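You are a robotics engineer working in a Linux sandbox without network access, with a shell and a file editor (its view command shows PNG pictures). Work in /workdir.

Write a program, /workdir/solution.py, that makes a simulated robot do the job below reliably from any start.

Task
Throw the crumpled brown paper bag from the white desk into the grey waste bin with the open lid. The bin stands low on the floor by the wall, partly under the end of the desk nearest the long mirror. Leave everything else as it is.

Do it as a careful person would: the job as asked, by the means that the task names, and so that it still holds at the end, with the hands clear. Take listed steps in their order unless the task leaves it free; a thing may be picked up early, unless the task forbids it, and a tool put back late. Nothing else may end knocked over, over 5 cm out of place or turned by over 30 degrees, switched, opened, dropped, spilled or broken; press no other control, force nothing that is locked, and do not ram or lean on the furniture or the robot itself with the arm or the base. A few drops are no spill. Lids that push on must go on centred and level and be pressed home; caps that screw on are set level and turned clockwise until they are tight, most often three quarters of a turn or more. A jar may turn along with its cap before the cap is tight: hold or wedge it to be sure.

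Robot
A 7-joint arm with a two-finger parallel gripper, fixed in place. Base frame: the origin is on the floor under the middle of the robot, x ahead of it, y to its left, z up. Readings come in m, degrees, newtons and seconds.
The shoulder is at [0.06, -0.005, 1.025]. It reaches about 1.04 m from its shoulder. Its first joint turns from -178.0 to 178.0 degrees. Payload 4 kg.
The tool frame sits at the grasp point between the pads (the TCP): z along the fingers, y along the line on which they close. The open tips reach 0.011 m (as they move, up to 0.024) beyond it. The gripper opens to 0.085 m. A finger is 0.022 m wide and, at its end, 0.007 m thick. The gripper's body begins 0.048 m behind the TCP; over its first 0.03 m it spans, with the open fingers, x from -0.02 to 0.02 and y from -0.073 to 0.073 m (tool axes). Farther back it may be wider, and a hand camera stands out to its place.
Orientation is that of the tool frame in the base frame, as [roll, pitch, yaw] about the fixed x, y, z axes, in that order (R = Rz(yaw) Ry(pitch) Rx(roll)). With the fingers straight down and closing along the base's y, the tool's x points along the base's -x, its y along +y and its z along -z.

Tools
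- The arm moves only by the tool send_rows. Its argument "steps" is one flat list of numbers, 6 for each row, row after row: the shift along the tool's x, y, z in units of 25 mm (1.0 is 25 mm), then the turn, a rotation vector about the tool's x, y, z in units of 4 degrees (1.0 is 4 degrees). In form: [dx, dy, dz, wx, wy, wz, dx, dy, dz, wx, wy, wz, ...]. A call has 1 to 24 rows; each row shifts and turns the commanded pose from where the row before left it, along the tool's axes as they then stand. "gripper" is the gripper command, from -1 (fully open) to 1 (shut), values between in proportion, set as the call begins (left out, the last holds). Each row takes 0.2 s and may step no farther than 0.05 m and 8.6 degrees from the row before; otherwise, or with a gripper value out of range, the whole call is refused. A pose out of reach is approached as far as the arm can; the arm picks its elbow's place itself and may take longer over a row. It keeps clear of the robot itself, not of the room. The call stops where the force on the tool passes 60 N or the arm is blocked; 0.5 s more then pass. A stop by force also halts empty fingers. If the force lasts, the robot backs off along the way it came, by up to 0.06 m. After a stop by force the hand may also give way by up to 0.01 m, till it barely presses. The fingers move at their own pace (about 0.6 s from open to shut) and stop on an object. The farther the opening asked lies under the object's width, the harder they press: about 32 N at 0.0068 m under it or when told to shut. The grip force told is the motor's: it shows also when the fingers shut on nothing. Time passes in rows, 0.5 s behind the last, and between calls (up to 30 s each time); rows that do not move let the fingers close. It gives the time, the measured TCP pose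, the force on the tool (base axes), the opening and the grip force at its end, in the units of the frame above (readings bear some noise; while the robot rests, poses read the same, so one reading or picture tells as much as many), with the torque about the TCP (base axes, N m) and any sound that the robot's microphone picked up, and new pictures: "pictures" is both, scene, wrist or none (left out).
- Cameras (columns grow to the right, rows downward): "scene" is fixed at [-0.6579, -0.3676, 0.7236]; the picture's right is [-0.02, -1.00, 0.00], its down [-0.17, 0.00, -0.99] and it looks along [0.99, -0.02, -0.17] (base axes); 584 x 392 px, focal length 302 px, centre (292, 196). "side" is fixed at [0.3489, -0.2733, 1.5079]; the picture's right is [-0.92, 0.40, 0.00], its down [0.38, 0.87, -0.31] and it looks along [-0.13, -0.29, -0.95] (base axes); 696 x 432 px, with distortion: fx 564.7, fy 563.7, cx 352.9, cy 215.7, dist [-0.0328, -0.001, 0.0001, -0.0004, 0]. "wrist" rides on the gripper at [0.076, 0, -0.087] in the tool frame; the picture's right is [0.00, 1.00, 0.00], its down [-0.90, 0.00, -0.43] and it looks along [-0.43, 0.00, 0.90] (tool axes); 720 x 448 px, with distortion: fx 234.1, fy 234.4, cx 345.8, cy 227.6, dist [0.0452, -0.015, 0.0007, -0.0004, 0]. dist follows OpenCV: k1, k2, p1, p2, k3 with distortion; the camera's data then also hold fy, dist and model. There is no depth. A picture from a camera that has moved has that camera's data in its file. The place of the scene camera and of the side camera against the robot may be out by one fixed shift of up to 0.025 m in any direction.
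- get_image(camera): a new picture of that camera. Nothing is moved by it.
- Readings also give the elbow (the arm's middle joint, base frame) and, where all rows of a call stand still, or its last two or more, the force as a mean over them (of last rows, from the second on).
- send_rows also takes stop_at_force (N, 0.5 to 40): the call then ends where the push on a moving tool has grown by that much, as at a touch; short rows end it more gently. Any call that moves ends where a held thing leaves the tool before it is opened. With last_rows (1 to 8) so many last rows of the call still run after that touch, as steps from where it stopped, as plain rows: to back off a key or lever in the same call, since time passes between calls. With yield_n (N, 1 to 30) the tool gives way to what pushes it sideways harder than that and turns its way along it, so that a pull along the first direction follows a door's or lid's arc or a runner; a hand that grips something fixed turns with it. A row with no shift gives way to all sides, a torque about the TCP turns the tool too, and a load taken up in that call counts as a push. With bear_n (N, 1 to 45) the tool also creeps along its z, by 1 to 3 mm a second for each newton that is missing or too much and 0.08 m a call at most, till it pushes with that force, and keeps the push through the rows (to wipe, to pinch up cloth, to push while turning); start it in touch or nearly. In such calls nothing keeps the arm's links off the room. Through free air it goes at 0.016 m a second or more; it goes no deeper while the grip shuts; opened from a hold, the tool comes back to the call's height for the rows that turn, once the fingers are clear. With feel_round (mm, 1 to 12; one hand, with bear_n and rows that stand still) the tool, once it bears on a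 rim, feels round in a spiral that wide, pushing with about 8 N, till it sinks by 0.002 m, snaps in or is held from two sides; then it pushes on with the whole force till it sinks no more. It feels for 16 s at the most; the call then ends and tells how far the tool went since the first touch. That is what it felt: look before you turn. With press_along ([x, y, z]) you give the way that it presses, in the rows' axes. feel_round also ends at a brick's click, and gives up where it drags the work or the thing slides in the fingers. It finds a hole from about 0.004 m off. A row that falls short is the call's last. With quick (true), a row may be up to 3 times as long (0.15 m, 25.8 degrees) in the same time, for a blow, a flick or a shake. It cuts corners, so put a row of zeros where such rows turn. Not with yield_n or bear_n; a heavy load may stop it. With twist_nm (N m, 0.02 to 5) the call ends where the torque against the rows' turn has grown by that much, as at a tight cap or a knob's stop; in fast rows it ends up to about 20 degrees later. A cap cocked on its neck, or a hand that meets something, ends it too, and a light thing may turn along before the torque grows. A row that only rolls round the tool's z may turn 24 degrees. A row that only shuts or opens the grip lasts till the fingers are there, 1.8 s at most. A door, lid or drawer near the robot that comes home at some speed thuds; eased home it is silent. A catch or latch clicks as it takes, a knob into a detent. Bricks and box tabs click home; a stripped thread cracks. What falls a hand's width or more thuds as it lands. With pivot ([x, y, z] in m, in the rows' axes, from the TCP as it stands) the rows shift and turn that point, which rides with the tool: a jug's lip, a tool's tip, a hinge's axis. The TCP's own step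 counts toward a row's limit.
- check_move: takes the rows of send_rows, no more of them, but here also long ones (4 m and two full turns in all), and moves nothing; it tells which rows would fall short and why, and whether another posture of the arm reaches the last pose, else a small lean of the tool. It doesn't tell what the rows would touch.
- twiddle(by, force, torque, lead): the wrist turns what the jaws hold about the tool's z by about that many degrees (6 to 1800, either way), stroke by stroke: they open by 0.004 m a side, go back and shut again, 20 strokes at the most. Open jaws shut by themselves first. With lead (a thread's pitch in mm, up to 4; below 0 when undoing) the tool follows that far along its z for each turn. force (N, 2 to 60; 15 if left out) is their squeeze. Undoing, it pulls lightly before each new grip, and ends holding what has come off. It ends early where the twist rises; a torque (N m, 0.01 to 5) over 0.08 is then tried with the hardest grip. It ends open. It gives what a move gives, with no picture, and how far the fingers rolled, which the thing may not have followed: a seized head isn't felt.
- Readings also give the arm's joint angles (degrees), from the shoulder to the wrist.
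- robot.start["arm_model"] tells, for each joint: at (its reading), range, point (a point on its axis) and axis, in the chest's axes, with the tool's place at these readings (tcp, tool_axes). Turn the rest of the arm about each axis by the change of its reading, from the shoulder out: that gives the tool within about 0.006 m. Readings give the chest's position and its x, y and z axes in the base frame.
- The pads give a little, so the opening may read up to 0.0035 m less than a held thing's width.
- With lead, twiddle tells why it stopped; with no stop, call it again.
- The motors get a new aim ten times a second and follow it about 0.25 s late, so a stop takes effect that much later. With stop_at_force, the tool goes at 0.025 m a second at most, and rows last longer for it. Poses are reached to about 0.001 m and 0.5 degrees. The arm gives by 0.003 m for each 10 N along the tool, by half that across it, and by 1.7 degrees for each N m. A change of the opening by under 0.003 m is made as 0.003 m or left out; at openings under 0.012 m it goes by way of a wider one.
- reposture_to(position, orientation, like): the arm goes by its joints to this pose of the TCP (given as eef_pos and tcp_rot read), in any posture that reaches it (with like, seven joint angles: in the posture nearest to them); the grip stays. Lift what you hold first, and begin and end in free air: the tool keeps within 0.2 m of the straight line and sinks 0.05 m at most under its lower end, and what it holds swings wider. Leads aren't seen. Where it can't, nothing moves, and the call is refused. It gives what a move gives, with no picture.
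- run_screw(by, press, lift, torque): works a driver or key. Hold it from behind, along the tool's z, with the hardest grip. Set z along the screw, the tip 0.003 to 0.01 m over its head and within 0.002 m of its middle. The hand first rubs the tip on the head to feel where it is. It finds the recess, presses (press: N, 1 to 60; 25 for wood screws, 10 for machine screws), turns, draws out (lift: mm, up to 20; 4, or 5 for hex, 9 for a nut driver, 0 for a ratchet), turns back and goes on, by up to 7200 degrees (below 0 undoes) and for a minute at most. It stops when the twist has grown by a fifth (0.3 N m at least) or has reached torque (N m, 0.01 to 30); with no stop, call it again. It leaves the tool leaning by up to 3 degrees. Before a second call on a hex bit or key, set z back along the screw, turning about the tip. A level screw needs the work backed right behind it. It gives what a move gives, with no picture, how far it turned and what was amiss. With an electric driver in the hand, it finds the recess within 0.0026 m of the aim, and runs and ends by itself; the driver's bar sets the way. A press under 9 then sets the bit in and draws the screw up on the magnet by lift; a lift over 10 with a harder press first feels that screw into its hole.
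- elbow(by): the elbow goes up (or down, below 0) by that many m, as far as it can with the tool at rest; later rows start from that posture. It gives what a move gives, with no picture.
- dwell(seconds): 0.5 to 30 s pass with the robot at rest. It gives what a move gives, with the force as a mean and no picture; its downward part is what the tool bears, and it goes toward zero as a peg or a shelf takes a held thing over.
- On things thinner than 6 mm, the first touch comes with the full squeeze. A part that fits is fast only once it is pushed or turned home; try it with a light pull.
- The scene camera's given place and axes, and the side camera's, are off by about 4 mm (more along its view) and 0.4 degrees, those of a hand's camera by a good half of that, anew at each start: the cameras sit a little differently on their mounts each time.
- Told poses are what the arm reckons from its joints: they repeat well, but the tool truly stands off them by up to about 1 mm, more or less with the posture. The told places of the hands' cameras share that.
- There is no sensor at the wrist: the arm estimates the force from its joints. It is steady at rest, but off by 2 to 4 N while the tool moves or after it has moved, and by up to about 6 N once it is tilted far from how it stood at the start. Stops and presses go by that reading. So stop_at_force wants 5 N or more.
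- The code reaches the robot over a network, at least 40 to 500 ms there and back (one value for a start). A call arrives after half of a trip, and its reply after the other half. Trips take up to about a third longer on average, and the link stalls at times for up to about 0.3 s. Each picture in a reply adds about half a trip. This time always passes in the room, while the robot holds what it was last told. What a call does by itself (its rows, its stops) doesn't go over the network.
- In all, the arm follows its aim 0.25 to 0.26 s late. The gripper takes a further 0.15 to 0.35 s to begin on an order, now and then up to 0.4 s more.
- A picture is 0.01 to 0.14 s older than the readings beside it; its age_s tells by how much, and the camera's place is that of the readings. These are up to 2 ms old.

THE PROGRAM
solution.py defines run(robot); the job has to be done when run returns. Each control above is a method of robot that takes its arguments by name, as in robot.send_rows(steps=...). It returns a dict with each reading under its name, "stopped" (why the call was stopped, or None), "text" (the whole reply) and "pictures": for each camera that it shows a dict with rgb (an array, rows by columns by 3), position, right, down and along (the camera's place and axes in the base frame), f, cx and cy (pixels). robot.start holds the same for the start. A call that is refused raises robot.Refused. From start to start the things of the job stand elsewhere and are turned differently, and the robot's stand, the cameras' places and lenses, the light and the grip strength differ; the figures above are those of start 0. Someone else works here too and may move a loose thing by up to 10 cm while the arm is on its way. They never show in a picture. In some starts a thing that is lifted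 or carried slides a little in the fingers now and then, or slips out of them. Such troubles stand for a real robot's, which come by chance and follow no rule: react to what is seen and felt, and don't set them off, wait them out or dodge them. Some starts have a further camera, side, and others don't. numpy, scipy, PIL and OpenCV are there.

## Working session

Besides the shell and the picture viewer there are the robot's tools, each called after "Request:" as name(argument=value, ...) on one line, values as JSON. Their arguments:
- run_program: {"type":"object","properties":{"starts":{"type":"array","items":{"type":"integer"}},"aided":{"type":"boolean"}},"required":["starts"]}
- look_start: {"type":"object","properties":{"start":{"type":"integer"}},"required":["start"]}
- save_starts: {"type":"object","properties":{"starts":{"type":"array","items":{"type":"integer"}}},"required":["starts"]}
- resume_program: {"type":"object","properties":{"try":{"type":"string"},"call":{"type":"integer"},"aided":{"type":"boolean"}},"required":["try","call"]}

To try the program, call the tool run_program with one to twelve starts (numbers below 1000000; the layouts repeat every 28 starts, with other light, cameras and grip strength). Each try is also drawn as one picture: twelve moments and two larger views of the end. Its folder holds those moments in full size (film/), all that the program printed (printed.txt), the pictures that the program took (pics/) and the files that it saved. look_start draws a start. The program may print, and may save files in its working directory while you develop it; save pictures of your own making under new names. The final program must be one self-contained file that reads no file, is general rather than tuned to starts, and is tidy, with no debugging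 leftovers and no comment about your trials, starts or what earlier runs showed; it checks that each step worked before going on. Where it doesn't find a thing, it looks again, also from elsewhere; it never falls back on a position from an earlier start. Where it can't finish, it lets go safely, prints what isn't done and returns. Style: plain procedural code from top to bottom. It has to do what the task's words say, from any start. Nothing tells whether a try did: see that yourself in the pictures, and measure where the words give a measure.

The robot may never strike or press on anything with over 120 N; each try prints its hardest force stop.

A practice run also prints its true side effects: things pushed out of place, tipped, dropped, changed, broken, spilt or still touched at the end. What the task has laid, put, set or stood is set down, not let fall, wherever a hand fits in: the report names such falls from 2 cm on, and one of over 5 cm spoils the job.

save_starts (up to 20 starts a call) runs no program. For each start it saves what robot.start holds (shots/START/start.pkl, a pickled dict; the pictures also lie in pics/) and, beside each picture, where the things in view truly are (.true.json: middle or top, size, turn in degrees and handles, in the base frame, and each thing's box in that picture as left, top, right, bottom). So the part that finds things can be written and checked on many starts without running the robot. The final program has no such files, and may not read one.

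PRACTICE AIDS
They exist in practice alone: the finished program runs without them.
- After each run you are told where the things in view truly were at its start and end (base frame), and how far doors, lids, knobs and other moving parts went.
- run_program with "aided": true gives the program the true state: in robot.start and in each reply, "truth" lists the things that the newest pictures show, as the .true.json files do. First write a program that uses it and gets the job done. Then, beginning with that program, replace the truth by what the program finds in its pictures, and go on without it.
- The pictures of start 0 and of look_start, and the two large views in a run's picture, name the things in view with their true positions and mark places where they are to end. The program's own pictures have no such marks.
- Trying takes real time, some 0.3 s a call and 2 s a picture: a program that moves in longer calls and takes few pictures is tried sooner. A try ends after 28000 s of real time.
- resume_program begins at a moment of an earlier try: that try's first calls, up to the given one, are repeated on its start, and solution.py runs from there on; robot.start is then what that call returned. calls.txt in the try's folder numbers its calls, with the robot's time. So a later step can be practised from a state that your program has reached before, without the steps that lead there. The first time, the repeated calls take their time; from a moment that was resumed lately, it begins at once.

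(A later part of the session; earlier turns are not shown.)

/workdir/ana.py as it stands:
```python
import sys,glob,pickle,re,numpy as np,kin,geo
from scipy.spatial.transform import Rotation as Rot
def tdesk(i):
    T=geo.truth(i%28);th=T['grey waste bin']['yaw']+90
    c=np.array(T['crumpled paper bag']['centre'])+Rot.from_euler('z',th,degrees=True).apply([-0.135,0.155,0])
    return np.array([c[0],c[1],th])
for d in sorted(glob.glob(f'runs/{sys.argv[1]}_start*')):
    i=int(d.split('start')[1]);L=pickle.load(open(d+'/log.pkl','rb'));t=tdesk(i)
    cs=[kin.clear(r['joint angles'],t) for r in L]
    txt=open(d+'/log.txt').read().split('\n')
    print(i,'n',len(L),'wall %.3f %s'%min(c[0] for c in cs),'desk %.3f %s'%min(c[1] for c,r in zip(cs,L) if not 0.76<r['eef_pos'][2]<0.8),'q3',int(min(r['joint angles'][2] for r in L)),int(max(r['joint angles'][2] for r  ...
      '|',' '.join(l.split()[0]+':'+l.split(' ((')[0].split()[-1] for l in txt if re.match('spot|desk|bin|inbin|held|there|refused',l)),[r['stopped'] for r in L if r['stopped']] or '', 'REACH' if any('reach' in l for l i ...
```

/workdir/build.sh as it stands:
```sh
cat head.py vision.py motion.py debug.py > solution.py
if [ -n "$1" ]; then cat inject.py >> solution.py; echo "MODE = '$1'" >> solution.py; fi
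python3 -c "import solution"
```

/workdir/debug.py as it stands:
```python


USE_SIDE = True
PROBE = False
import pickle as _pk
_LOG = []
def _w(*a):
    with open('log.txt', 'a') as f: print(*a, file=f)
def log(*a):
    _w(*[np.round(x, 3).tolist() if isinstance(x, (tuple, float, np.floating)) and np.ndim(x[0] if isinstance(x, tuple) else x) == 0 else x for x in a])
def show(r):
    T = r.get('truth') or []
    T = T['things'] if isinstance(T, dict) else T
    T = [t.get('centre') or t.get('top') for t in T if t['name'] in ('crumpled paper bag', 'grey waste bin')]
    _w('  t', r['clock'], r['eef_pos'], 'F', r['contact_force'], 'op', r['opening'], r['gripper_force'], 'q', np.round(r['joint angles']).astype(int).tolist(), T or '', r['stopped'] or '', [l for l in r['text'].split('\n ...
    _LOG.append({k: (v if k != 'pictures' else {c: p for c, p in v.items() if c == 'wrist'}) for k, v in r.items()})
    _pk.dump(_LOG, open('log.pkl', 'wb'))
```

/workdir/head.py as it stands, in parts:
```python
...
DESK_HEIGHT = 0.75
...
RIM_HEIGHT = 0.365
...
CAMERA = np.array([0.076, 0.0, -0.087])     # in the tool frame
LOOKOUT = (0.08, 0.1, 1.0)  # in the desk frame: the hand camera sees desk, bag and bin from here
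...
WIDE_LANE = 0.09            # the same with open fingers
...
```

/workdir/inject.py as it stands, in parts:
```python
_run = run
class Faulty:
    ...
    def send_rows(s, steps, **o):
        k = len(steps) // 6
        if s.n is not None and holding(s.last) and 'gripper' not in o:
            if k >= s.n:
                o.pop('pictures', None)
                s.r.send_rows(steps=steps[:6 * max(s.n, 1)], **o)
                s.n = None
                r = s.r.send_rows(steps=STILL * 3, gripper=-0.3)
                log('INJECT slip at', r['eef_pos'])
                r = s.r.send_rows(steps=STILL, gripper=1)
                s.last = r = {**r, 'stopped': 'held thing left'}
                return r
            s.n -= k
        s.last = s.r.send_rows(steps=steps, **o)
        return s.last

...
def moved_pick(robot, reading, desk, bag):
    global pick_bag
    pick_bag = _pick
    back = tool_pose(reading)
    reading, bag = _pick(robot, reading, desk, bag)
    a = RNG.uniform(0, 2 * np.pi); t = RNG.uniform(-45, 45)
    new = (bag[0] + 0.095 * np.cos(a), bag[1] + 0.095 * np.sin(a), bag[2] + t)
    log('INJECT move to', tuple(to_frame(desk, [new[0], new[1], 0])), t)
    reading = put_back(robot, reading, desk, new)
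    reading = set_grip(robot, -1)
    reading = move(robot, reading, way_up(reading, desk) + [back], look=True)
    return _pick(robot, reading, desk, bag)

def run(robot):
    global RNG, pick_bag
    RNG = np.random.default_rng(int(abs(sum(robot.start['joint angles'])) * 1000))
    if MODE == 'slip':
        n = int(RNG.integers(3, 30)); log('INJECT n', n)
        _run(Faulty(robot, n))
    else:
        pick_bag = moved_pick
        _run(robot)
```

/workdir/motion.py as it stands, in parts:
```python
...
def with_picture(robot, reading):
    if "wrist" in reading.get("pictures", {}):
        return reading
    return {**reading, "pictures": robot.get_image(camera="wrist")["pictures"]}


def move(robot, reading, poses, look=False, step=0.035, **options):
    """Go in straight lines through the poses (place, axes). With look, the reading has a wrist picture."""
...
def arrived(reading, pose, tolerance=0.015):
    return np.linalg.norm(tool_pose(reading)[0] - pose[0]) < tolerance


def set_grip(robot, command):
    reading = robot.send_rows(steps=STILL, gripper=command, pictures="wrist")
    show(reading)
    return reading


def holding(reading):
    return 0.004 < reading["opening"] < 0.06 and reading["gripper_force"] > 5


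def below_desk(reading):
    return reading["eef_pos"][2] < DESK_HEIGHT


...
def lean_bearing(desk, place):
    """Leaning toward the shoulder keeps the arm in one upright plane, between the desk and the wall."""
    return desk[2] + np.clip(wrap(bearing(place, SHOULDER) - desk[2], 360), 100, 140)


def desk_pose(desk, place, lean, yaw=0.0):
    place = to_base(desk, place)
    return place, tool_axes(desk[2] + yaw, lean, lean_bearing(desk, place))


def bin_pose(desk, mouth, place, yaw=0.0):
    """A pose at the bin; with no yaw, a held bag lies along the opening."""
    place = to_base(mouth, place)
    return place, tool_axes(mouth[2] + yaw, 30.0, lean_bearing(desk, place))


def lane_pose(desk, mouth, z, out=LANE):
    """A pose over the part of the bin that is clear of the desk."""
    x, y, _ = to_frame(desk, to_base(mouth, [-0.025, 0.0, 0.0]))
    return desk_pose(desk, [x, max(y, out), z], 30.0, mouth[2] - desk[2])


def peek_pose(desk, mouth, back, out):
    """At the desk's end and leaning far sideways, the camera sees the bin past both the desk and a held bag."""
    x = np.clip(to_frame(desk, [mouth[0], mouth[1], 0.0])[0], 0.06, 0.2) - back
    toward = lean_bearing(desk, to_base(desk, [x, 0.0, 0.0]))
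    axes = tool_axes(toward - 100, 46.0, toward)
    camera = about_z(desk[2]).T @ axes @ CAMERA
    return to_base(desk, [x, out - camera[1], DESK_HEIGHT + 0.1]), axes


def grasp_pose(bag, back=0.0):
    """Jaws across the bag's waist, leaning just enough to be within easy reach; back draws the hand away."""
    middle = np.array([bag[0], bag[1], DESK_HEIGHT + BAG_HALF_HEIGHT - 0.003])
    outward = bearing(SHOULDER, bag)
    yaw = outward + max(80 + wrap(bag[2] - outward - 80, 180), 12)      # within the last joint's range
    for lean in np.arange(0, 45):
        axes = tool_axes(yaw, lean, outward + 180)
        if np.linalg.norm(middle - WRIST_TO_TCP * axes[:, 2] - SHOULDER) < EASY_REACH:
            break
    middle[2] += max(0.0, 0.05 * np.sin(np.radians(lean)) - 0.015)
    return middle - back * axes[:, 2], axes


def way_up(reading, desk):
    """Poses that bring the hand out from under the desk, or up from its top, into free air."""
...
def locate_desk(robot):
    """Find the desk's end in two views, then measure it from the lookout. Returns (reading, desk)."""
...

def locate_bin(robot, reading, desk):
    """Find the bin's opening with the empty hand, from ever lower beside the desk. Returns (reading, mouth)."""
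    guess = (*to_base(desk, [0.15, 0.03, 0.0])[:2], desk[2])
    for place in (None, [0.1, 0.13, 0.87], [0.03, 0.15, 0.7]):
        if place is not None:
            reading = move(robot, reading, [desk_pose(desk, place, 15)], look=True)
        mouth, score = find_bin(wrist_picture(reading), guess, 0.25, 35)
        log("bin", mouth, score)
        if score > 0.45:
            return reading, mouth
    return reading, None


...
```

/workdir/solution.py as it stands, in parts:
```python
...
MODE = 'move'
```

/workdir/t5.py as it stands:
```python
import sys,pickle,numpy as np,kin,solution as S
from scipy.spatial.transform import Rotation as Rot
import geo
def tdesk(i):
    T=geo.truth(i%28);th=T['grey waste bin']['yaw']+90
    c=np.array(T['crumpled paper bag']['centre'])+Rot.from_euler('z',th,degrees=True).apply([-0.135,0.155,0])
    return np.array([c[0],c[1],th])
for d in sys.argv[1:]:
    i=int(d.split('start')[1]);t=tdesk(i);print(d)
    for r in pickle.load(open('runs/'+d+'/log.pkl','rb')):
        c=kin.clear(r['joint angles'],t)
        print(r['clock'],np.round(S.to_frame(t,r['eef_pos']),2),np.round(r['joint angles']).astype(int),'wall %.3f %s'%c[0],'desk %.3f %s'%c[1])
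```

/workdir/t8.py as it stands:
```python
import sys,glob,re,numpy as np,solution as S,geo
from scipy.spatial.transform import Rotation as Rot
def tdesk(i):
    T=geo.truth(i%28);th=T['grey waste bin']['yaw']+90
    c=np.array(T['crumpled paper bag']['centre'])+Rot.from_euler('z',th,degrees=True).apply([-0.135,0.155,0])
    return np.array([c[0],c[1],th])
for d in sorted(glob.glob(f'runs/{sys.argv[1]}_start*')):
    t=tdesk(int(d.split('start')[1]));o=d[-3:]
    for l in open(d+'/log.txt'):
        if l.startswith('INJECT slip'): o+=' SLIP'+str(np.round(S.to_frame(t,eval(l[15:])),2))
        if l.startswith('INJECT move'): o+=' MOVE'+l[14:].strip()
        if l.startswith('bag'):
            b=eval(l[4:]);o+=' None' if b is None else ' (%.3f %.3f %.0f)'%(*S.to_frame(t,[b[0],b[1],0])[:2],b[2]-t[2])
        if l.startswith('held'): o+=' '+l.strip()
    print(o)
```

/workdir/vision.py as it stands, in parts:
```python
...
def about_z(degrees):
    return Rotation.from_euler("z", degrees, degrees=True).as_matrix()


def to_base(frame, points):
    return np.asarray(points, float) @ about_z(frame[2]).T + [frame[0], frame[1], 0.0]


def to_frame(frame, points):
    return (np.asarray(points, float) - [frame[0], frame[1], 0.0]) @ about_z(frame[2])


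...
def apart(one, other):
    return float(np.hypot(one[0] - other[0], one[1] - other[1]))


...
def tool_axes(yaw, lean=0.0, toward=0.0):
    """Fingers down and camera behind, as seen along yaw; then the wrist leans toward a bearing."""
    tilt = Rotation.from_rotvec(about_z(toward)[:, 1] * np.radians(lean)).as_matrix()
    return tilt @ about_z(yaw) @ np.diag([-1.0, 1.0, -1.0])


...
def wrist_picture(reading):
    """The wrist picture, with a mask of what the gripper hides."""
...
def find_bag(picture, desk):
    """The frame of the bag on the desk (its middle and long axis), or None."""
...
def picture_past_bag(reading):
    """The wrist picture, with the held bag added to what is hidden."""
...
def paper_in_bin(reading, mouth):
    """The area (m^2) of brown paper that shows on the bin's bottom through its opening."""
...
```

```bash
cd /workdir && python3 - <<'E'
m=open('motion.py').read()
a=m.index("def peek_pose(");b=m.index("def grasp_pose(")
m=m[:a]+'''def peek_pose(desk, mouth, back, out, lean):
    """At the desk's end and leaning far sideways, the camera sees the bin past both the desk and a held bag."""
    x = np.clip(to_frame(desk, [mouth[0], mouth[1], 0.0])[0] - back, 0.06, 0.2 - back)
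    toward = lean_bearing(desk, to_base(desk, [x, 0.0, 0.0]))
    axes = tool_axes(toward - 100, lean, toward)
    camera = about_z(desk[2]).T @ axes @ CAMERA
    return to_base(desk, [x, out - camera[1], DESK_HEIGHT + 0.1]), axes


'''+m[b:]
a=m.index("def locate_bin(")
m=m[:a]+'''def return_to_lookout(robot, reading, desk):
    """Go back to the lookout and raise the elbow, which drifts toward the wall as the hand turns to and fro."""
    reading = move(robot, reading, way_up(reading, desk) + [desk_pose(desk, LOOKOUT, 10)])
    if abs(reading["joint angles"][2]) > 5:
        reading = robot.elbow(by=0.1)
        show(reading)
    return with_picture(robot, reading)


def trusted(mouth, score, earlier):
    """A clear sighting of the bin's opening counts, and so does a faint one that agrees with an earlier one."""
    return score > 0.45 or (score > 0.25 and any(apart(mouth, other) < 0.025 for other in earlier))


def locate_bin(robot, reading, desk):
    """Find the bin's opening with the empty hand, from ever lower beside the desk. Returns (reading, mouth)."""
    guess = (*to_base(desk, [0.15, 0.03, 0.0])[:2], desk[2])
    earlier = []
    for place in (None, [0.1, 0.13, 0.87], [0.03, 0.15, 0.7]):
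        if place is not None:
            reading = move(robot, reading, [desk_pose(desk, place, 15)], look=True)
        mouth, score = find_bin(wrist_picture(reading), guess, 0.25, 35)
        log("bin", mouth, score)
        if trusted(mouth, score, earlier):
            return reading, mouth
        earlier.append(mouth)
    return reading, None


def locate_bag(robot, reading, desk):
    """Find the bag on the desk, if need be from several places over it. Returns (reading, bag)."""
    for place in (None, [0.12, -0.02, 1.0], [0.18, -0.12, 0.96]):
        if place is not None:
            reading = move(robot, reading, way_up(reading, desk) + [desk_pose(desk, place, 20)], look=True)
        bag = None if below_desk(reading) else find_bag(wrist_picture(reading), desk)
        log("bag", bag)
        if bag is not None:
            break
    return reading, bag


def pick_bag(robot, reading, desk, bag):
    """Close in on the bag until it is seen right under the jaws, pinch it and lift it. Returns (reading, bag)."""
    reading = move(robot, reading, way_up(reading, desk) + [grasp_pose(bag, 0.14)], look=True)
    for attempt in range(5):
        seen = find_bag(wrist_picture(reading), desk)
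        log("bag", seen)
        if seen is None:
            return reading, bag
        settled, bag = attempt > 0 and apart(seen, bag) < 0.012, seen
        if settled:
            break
        reading = move(robot, reading, [grasp_pose(bag, 0.09)], look=True)
    else:
        return reading, bag
    reading = move(robot, reading, [grasp_pose(bag, 0.06)])
    reading = move(robot, reading, [grasp_pose(bag)], step=0.005, stop_at_force=20, look=True)
    seen = find_bag(wrist_picture(reading), desk)
    log("jaws", seen and apart(seen, bag))
    if seen is not None and apart(seen, bag) < 0.045 and arrived(reading, grasp_pose(bag), 0.025):
        reading = set_grip(robot, 1)
    if holding(reading):
        reading = move(robot, reading, [grasp_pose(bag, 0.07)], step=0.02)
    return reading, bag


def sight_bin(robot, reading, desk, mouth):
    """Find the bin's opening anew with the bag in the hand. Returns (reading, mouth)."""
    earlier = [mouth]
    for back, out, lean in ((0.0, 0.055, 46), (0.03, 0.04, 52), (0.06, 0.09, 52)):
        reading = move(robot, reading, [peek_pose(desk, mouth, back, out, lean)], look=True)
        if not holding(reading):
            break
        seen, score = find_bin(picture_past_bag(reading), mouth, 0.13, 25)
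        log("bin", seen, score)
        if trusted(seen, score, earlier):
            return reading, seen
        earlier.append(seen)
    return reading, None


def carry_to_bin(robot, reading, desk, mouth):
    """Bring the bag down into the bin's opening. Returns (reading, mouth, whether the bag is held there)."""
    for attempt in range(2):
        reading, seen = sight_bin(robot, reading, desk, mouth)
        if seen is None:
            break
        confirmed, mouth = attempt > 0 and apart(seen, mouth) < 0.015, seen
        over = bin_pose(desk, mouth, [-0.02, 0.015, RIM_HEIGHT + 0.12])
        lane = [lane_pose(desk, mouth, DESK_HEIGHT + 0.07), lane_pose(desk, mouth, DESK_HEIGHT - 0.07)]
        reading = move(robot, reading, lane + [over], look=True)
        if holding(reading) and arrived(reading, over):
            seen, score = find_bin(picture_past_bag(reading), mouth, 0.0, 5)
            log("bin", seen, score)
            if confirmed or apart(seen, mouth) < 0.025:
                goal = bin_pose(desk, mouth, [-0.005, 0.005, RIM_HEIGHT + 0.04])
                reading = move(robot, reading, [goal], step=0.01, stop_at_force=12)
                if holding(reading) and arrived(reading, goal, 0.03):
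                    return reading, mouth, True
        if not holding(reading):
            break
        reading = move(robot, reading, way_up(reading, desk))
    return reading, mouth, False


def put_back(robot, reading, desk, bag):
    """Bring a held bag down onto the desk, near where it was taken and well in from the edges."""
    x, y, _ = to_frame(desk, [bag[0], bag[1], 0.0])
    spot = (*to_base(desk, [np.clip(x, 0.1, 0.2), min(y, -0.12), 0.0])[:2], bag[2])
    reading = move(robot, reading, way_up(reading, desk) + [grasp_pose(spot, 0.06)])
    return move(robot, reading, [grasp_pose(spot)], step=0.005, stop_at_force=10)


def look_into_bin(robot, reading, desk, mouth):
    """Look down through the opening with the open hand. Returns (reading, whether the bag lies inside)."""
    heights = [z for z in (DESK_HEIGHT + 0.15, DESK_HEIGHT - 0.12) if z < reading["eef_pos"][2]]
    poses = [lane_pose(desk, mouth, z, WIDE_LANE) for z in heights]
    for place, yaw in (([0.01, 0.01, RIM_HEIGHT + 0.11], 10.0), ([0.0, -0.01, RIM_HEIGHT + 0.13], 25.0)):
        reading = move(robot, reading, poses + [bin_pose(desk, mouth, place, yaw)], look=True)
        poses = []
        if reading["opening"] < 0.06:
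            reading = set_grip(robot, -1)
        log("inbin", paper_in_bin(reading, mouth))
        if 0.003 < paper_in_bin(reading, mouth) < 0.03:     # a bag stuck in the opening would look larger
            return reading, True
    return reading, False


def run(robot):
    reading, desk = locate_desk(robot)
    if desk is None:
        print("Not done: the desk's end was not found, so the bag was not touched.")
        return

    for attempt in range(5):
        if attempt > 0:
            reading = return_to_lookout(robot, reading, desk)
        reading, mouth = locate_bin(robot, reading, desk)
        if mouth is None:
            outcome = "Not done: the bin was not found, so the bag was not thrown into it."
            break

        reading, bag = locate_bag(robot, reading, desk)
        if bag is not None:
            reading, bag = pick_bag(robot, reading, desk, bag)
            log("held", holding(reading))
            there = False
            if holding(reading):
                reading, mouth, there = carry_to_bin(robot, reading, desk, mouth)
                log("there", there)
            if holding(reading) and not there:
                reading = put_back(robot, reading, desk, bag)
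            if there or not below_desk(reading):
                reading = set_grip(robot, -1)

        if bag is None or below_desk(reading):
            reading, inside = look_into_bin(robot, reading, desk, mouth)
            if inside:
                outcome = "Done: the bag lies in the bin."
                break
            if bag is None and attempt > 0:
                outcome = "Not done: the bag is to be seen neither on the desk nor in the bin."
                break
    else:
        outcome = "Not done: the bag could not be brought into the bin."

    move(robot, reading, way_up(reading, desk))
    print(outcome)
'''
open('motion.py','w').write(m)

t=open('inject.py').read()
t=t.replace("    reading = put_back(robot, reading, desk, new)\n","    reading = move(robot, reading, way_up(reading, desk) + [grasp_pose(new, 0.06)])\n    reading = move(robot, reading, [grasp_pose(new)], step=0.005, stop_at_force=10)\n")
t=t.replace("    else:\n        pick_bag = moved_pick","""    elif MODE == 'hard':
        # blind peeks for two attempts, then a slip at the peek pose
        global find_bin
        real, count = find_bin, [0]
        f = Faulty(robot, None)
        def blind(p, g, radius, swing):
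            m, s = real(p, g, radius, swing)
            if radius == 0.13:
                count[0] += 1
                log('true score', s)
                if count[0] <= 6: return m, 0.0
                if count[0] == 7: f.n = 0
            return m, s
        find_bin = blind
        _run(f)
    else:
        pick_bag = moved_pick""")
t=t.replace("s.r.send_rows(steps=steps[:6 * max(s.n, 1)], **o)","s.n and s.r.send_rows(steps=steps[:6 * s.n], **o)")
open('inject.py','w').write(t)
E
sh build.sh hard
```

```text
(no output)
```

Request:
run_program(starts=[322,319,316,328,309,320], aided=true)

```text
start 322: the program ran to its end; ended at 127 s after 51 calls; force stops 0; side effects: paper bag on the floor; picture: runs/012_start322/film.png
truly, at the start (base frame, m): crumpled paper bag middle [0.348, -0.659, 0.783]; grey waste bin top [0.467, -0.501, 0.009], turned -90.0 degrees
truly, at the end (base frame, m): crumpled paper bag middle [0.373, -0.231, 0.034]; grey waste bin top [0.467, -0.501, 0.009], turned -90.0 degrees; black ballpoint pen middle [0.597, -0.57, 0.968], turned -90.0 degrees; green game counter middle [0.562, -0.628, 0.95], turned -128.0 degrees; orange pencil middle [0.602, -0.553, 0.995], turned -90.0 degrees; red game counter middle [0.57, -0.636, 0.914], turned -89.0 degrees; pink game counter middle [0.572, -0.629, 0.938], turned -82.0 degrees; pink game counter middle [0.579, -0.627, 0.924], turned -83.0 degrees; blue ballpoint pen middle [0.598, -0.584, 0.974], turned -90.0 degrees; orange game counter middle [0.583, -0.629, 0.907], turned -90.0 degrees; yellow game counter middle [0.567, -0.64, 0.93], turned -88.0 degrees; pen cup middle [0.62, -0.573, 0.954], turned -90.0 degrees; yellow game counter middle [0.584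, -0.623, 0.946], turned -82.0 degrees; yellow highlighter middle [0.62, -0.557, 0.979], turned -90.0 degrees; green game counter middle [0.59, -0.626, 0.934], turned -83.0 degrees; purple game counter middle [0.566, -0.647, 0.943], turned -77.0 degrees
truly, parts that move: bin lid turns from 0 (shut) to 92 (open) degrees: 92 at the start, 92 to 92 on the way, 92 at the end; bin button slides from 0 (shut) to 5 (open) mm: -0 at the start, -0 to -0 on the way, -0 at the end
Not done: the bag is to be seen neither on the desk nor in the bin.

start 319: the program ran to its end; ended at 113 s after 52 calls; force stops 0; side effects: paper bag on the floor; picture: runs/012_start319/film.png
truly, at the start (base frame, m): crumpled paper bag middle [0.298, -0.659, 0.783]; grey waste bin top [0.406, -0.501, 0.009], turned -90.0 degrees
truly, at the end (base frame, m): crumpled paper bag middle [0.336, -0.283, 0.03]; grey waste bin top [0.406, -0.501, 0.009], turned -90.0 degrees; black ballpoint pen middle [0.547, -0.57, 0.968], turned -90.0 degrees; green game counter middle [0.512, -0.628, 0.95], turned -128.0 degrees; orange pencil middle [0.552, -0.553, 0.995], turned -90.0 degrees; red game counter middle [0.52, -0.636, 0.914], turned -89.0 degrees; pink game counter middle [0.522, -0.629, 0.938], turned -82.0 degrees; pink game counter middle [0.529, -0.627, 0.924], turned -83.0 degrees; blue ballpoint pen middle [0.548, -0.584, 0.974], turned -90.0 degrees; orange game counter middle [0.533, -0.629, 0.907], turned -90.0 degrees; yellow game counter middle [0.517, -0.64, 0.93], turned -88.0 degrees; pen cup middle [0.57, -0.573, 0.954], turned -90.0 degrees; yellow game counter middle [0.534, -0.623, 0.946], turned -82.0 degrees; green game counter middle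 [0.54, -0.626, 0.934], turned -83.0 degrees; purple game counter middle [0.517, -0.647, 0.943], turned -77.0 degrees; yellow game counter middle [0.523, -0.652, 0.919], turned -89.0 degrees
truly, parts that move: lower pink drawer slides from 0 (shut) to 90 (open) mm: 0 at the start, 0 to 0 on the way, 0 at the end; upper pink drawer slides from 0 (shut) to 90 (open) mm: 0 at the start, 0 to 0 on the way, 0 at the end; bin lid turns from 0 (shut) to 92 (open) degrees: 92 at the start, 92 to 92 on the way, 92 at the end; bin button slides from 0 (shut) to 5 (open) mm: -0 at the start, -0 to -0 on the way, -0 at the end
Not done: the bag is to be seen neither on the desk nor in the bin.

start 316: the program ran to its end; ended at 130 s after 53 calls; force stops 0; side effects: none; picture: runs/012_start316/film.png
truly, at the start (base frame, m): crumpled paper bag middle [0.782, -0.078, 0.783]; grey waste bin top [0.678, 0.04, 0.009], turned -45.0 degrees
truly, at the end (base frame, m): crumpled paper bag middle [0.713, 0.065, 0.044]; grey waste bin top [0.678, 0.04, 0.009], turned -45.0 degrees; black ballpoint pen middle [0.895, 0.161, 0.968], turned -45.0 degrees; green game counter middle [0.913, 0.095, 0.95], turned -83.0 degrees; red game counter middle [0.924, 0.095, 0.914], turned -44.0 degrees; orange pencil middle [0.888, 0.176, 0.995], turned -45.0 degrees; pink game counter middle [0.92, 0.101, 0.938], turned -37.0 degrees; pink game counter middle [0.924, 0.107, 0.924], turned -38.0 degrees; yellow game counter middle [0.924, 0.09, 0.93], turned -43.0 degrees; orange game counter middle [0.928, 0.109, 0.907], turned -45.0 degrees; blue ballpoint pen middle [0.907, 0.151, 0.974], turned -45.0 degrees; yellow game counter middle [0.925, 0.114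, 0.946], turned -37.0 degrees; purple game counter middle [0.929, 0.085, 0.943], turned -32.0 degrees; pen cup middle [0.914, 0.175, 0.954], turned -45.0 degrees; green game counter middle [0.931, 0.116, 0.934], turned -38.0 degrees; yellow highlighter middle [0.903, 0.186, 0.979], turned -45.0 degrees
truly, parts that move: bin lid turns from 0 (shut) to 92 (open) degrees: 92 at the start, 92 to 92 on the way, 92 at the end; bin button slides from 0 (shut) to 5 (open) mm: -0 at the start, -0 to -0 on the way, -0 at the end
Done: the bag lies in the bin.

start 328: the program ran to its end; ended at 117 s after 51 calls; force stops 0; side effects: none; picture: runs/012_start328/film.png
truly, at the start (base frame, m): crumpled paper bag middle [0.298, -0.659, 0.783]; grey waste bin top [0.326, -0.501, 0.009], turned -90.0 degrees; orange pencil middle [0.552, -0.553, 0.995], turned -90.0 degrees
truly, at the end (base frame, m): crumpled paper bag middle [0.289, -0.514, 0.053]; grey waste bin top [0.326, -0.501, 0.009], turned -90.0 degrees; black ballpoint pen middle [0.547, -0.57, 0.968], turned -90.0 degrees; orange pencil middle [0.552, -0.553, 0.995], turned -90.0 degrees; red game counter middle [0.52, -0.636, 0.914], turned -89.0 degrees; blue ballpoint pen middle [0.548, -0.584, 0.974], turned -90.0 degrees; pen cup middle [0.57, -0.573, 0.954], turned -90.0 degrees; yellow highlighter middle [0.571, -0.557, 0.979], turned -90.0 degrees; yellow game counter middle [0.523, -0.652, 0.919], turned -89.0 degrees; clear plastic cup middle [0.533, -0.641, 0.95], turned -90.0 degrees; black ballpoint pen middle [0.536, -0.638, 0.788], turned -91.0 degrees; purple game counter middle [0.533, -0.654, 0.907], turned -89.0 degrees; black ballpoint pen middle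 [0.564, -0.597, 0.979], turned -90.0 degrees; red ballpoint pen middle [0.555, -0.635, 0.788], turned -86.0 degrees; crayon box middle [0.541, -0.645, 0.769], turned -88.0 degrees; yellow pencil middle [0.595, -0.579, 0.986], turned -90.0 degrees
truly, parts that move: lower pink drawer slides from 0 (shut) to 90 (open) mm: 0 at the start, 0 to 0 on the way, 0 at the end; upper pink drawer slides from 0 (shut) to 90 (open) mm: 0 at the start, 0 to 0 on the way, 0 at the end; bin lid turns from 0 (shut) to 92 (open) degrees: 92 at the start, 92 to 92 on the way, 92 at the end; bin button slides from 0 (shut) to 5 (open) mm: -0 at the start, -0 to -0 on the way, -0 at the end
Done: the bag lies in the bin.

start 309: the program ran to its end; ended at 108 s after 50 calls; force stops 0; side effects: none; picture: runs/012_start309/film.png
truly, at the start (base frame, m): crumpled paper bag middle [0.398, -0.659, 0.783]; grey waste bin top [0.366, -0.501, 0.009], turned -90.0 degrees; green game counter middle [0.612, -0.628, 0.95], turned -128.0 degrees; black ballpoint pen middle [0.647, -0.57, 0.968], turned -90.0 degrees; orange pencil middle [0.652, -0.553, 0.995], turned -90.0 degrees; pink game counter middle [0.622, -0.629, 0.938], turned -82.0 degrees; yellow game counter middle [0.617, -0.64, 0.93], turned -88.0 degrees; blue ballpoint pen middle [0.648, -0.584, 0.974], turned -90.0 degrees; purple game counter middle [0.616, -0.647, 0.943], turned -77.0 degrees; red game counter middle [0.62, -0.636, 0.914], turned -89.0 degrees; pink game counter middle [0.629, -0.627, 0.924], turned -83.0 degrees; yellow game counter middle [0.634, -0.623, 0.946], turned -82.0 degrees; orange game counter middle [0.633, -0.629, 0.907], turned -90.0 degrees; yellow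 game counter middle [0.622, -0.652, 0.919], turned -89.0 degrees; green game counter middle [0.64, -0.626, 0.934], turned -83.0 degrees; clear plastic cup middle [0.633, -0.642, 0.95], turned -90.0 degrees
truly, at the end (base frame, m): crumpled paper bag middle [0.327, -0.483, 0.041]; grey waste bin top [0.366, -0.501, 0.009], turned -90.0 degrees; green game counter middle [0.612, -0.628, 0.95], turned -128.0 degrees; black ballpoint pen middle [0.647, -0.57, 0.968], turned -90.0 degrees; red game counter middle [0.62, -0.636, 0.914], turned -89.0 degrees; pink game counter middle [0.622, -0.629, 0.938], turned -82.0 degrees; yellow game counter middle [0.617, -0.64, 0.93], turned -88.0 degrees; pink game counter middle [0.629, -0.627, 0.924], turned -83.0 degrees; orange pencil middle [0.652, -0.553, 0.995], turned -90.0 degrees; orange game counter middle [0.633, -0.629, 0.907], turned -90.0 degrees; blue ballpoint pen middle [0.648, -0.584, 0.974], turned -90.0 degrees; purple game counter middle [0.616, -0.647, 0.943], turned -77.0 degrees; yellow game counter middle [0.634, -0.623, 0.946], turned -82.0 degrees; green game counter middle [0.64, -0.626, 0.934], turned -83.0 degrees; pen cup middle [0.67, -0.573, 0.954], turned -90.0 degrees; orange game counter middle [0.643, -0.632, 0.918], turned -87.0 degrees
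truly, parts that move: bin lid turns from 0 (shut) to 92 (open) degrees: 92 at the start, 92 to 92 on the way, 92 at the end; bin button slides from 0 (shut) to 5 (open) mm: -0 at the start, -0 to -0 on the way, -0 at the end
Done: the bag lies in the bin.

start 320: the program ran to its end; ended at 114 s after 51 calls; force stops 0; side effects: none; picture: runs/012_start320/film.png
truly, at the start (base frame, m): crumpled paper bag middle [0.398, -0.659, 0.783]; grey waste bin top [0.511, -0.501, 0.009], turned -90.0 degrees
truly, at the end (base frame, m): crumpled paper bag middle [0.53, -0.504, 0.042]; grey waste bin top [0.511, -0.501, 0.009], turned -90.0 degrees; black ballpoint pen middle [0.647, -0.57, 0.968], turned -90.0 degrees; green game counter middle [0.612, -0.628, 0.95], turned -128.0 degrees; orange pencil middle [0.652, -0.553, 0.995], turned -90.0 degrees; red game counter middle [0.62, -0.636, 0.914], turned -89.0 degrees; pink game counter middle [0.622, -0.629, 0.938], turned -82.0 degrees; pink game counter middle [0.629, -0.627, 0.924], turned -83.0 degrees; blue ballpoint pen middle [0.648, -0.584, 0.974], turned -90.0 degrees; orange game counter middle [0.633, -0.629, 0.907], turned -90.0 degrees; yellow game counter middle [0.617, -0.64, 0.93], turned -88.0 degrees; yellow game counter middle [0.634, -0.623, 0.946], turned -82.0 degrees; pen cup middle [0.67, -0.573, 0.954], turned -90.0 degrees; yellow highlighter middle [0.67, -0.557, 0.979], turned -90.0 degrees; purple game counter middle [0.616, -0.647, 0.943], turned -77.0 degrees; green game counter middle [0.64, -0.626, 0.934], turned -83.0 degrees
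truly, parts that move: bin lid turns from 0 (shut) to 92 (open) degrees: 92 at the start, 92 to 92 on the way, 92 at the end; bin button slides from 0 (shut) to 5 (open) mm: -0 at the start, -0 to -0 on the way, -0 at the end
Done: the bag lies in the bin.
```

```bash
cd /workdir && python3 ana.py 012 | cut -c1-60; python3 t8.py 012 | grep -o '^...\|SLIP[^]]*]' | paste - -; for d in runs/012_start*; do echo $d $(grep 'true score' $d/log.txt | cut -c11-); done; python3 t5.py 012_start322 | sed -n 13,19p | cut -c1-110; grep -c . runs/012_start322/calls.txt; grep elbow runs/012_*/calls.txt
```

```text
309 n 45 wall 0.163 box desk 0.077 hand q3 -6 13 Fmax 11 | s
316 n 47 wall 0.150 box desk 0.048 wrist q3 -4 34 Fmax 10 | 
319 n 46 wall 0.090 elbow desk 0.055 hand q3 -10 25 Fmax 9 |
320 n 45 wall 0.102 box desk 0.067 hand q3 -4 17 Fmax 9 | sp
322 n 45 wall 0.093 box desk 0.052 hand q3 -5 18 Fmax 13 | s
328 n 45 wall 0.086 elbow desk 0.083 hand q3 -12 27 Fmax 13 
309	SLIP[0.1  0.03 0.85]
316	SLIP[0.14 0.06 0.85]
319	SLIP[0.2  0.03 0.85]
320	SLIP[0.2  0.04 0.85]
322	SLIP[0.2  0.04 0.85]
328	SLIP[0.16 0.02 0.85]
runs/012_start309 0.671 0.656 0.643 0.678 0.625 0.654 0.671 0.671
runs/012_start316 0.573 0.593 0.562 0.629 0.564 0.562 0.594
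runs/012_start319 0.576 0.646 0.667 0.509 0.677 0.598 0.522
runs/012_start320 0.559 0.633 0.611 0.482 0.625 0.528 0.471
runs/012_start322 0.602 0.638 0.683 0.448 0.63 0.555 0.454
runs/012_start328 0.578 0.551 0.594 0.581 0.554 0.613 0.611
35.9 [ 0.13 -0.15  0.84] [ -65   62    4   42   -4   70 -106] wall 0.185 elbow desk 0.121 fing
39.2 [ 0.13 -0.15  0.8 ] [ -65   65    4   43   -4   66 -106] wall 0.185 elbow desk 0.078 fing
41.0 [ 0.13 -0.15  0.8 ] [ -65   65    4   42   -4   67 -106] wall 0.184 elbow desk 0.079 fing
44.6 [0.08 0.1  1.  ] [ -55   17    6   96   -2   57 -116] wall 0.167 box desk 0.229 box
45.8 [0.08 0.1  1.  ] [ -56   17    6   96   -3   57 -116] wall 0.168 box desk 0.229 box
49.4 [ 0.12 -0.14  0.92] [ -65   59    7   33   -6   84 -104] wall 0.182 elbow desk 0.140 box
51.1 [ 0.13 -0.14  0.87] [ -65   61    5   38   -4   76 -104] wall 0.184 elbow desk 0.136 box
51
runs/012_start309/calls.txt:17 40.9 s elbow
runs/012_start309/calls.txt:32 70.8 s elbow
runs/012_start316/calls.txt:17 54.9 s elbow
runs/012_start316/calls.txt:33 88.2 s elbow
runs/012_start316/calls.txt:48 115.6 s elbow
runs/012_start319/calls.txt:17 43.5 s elbow
runs/012_start319/calls.txt:32 74.4 s elbow
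runs/012_start319/calls.txt:46 98.8 s elbow
runs/012_start320/calls.txt:17 40.9 s elbow
runs/012_start320/calls.txt:32 73.4 s elbow
runs/012_start320/calls.txt:46 100.0 s elbow
runs/012_start322/calls.txt:17 45.8 s elbow
runs/012_start322/calls.txt:45 110.0 s elbow
runs/012_start328/calls.txt:17 45.6 s elbow
runs/012_start328/calls.txt:32 77.4 s elbow
runs/012_start328/calls.txt:46 102.6 s elbow
```

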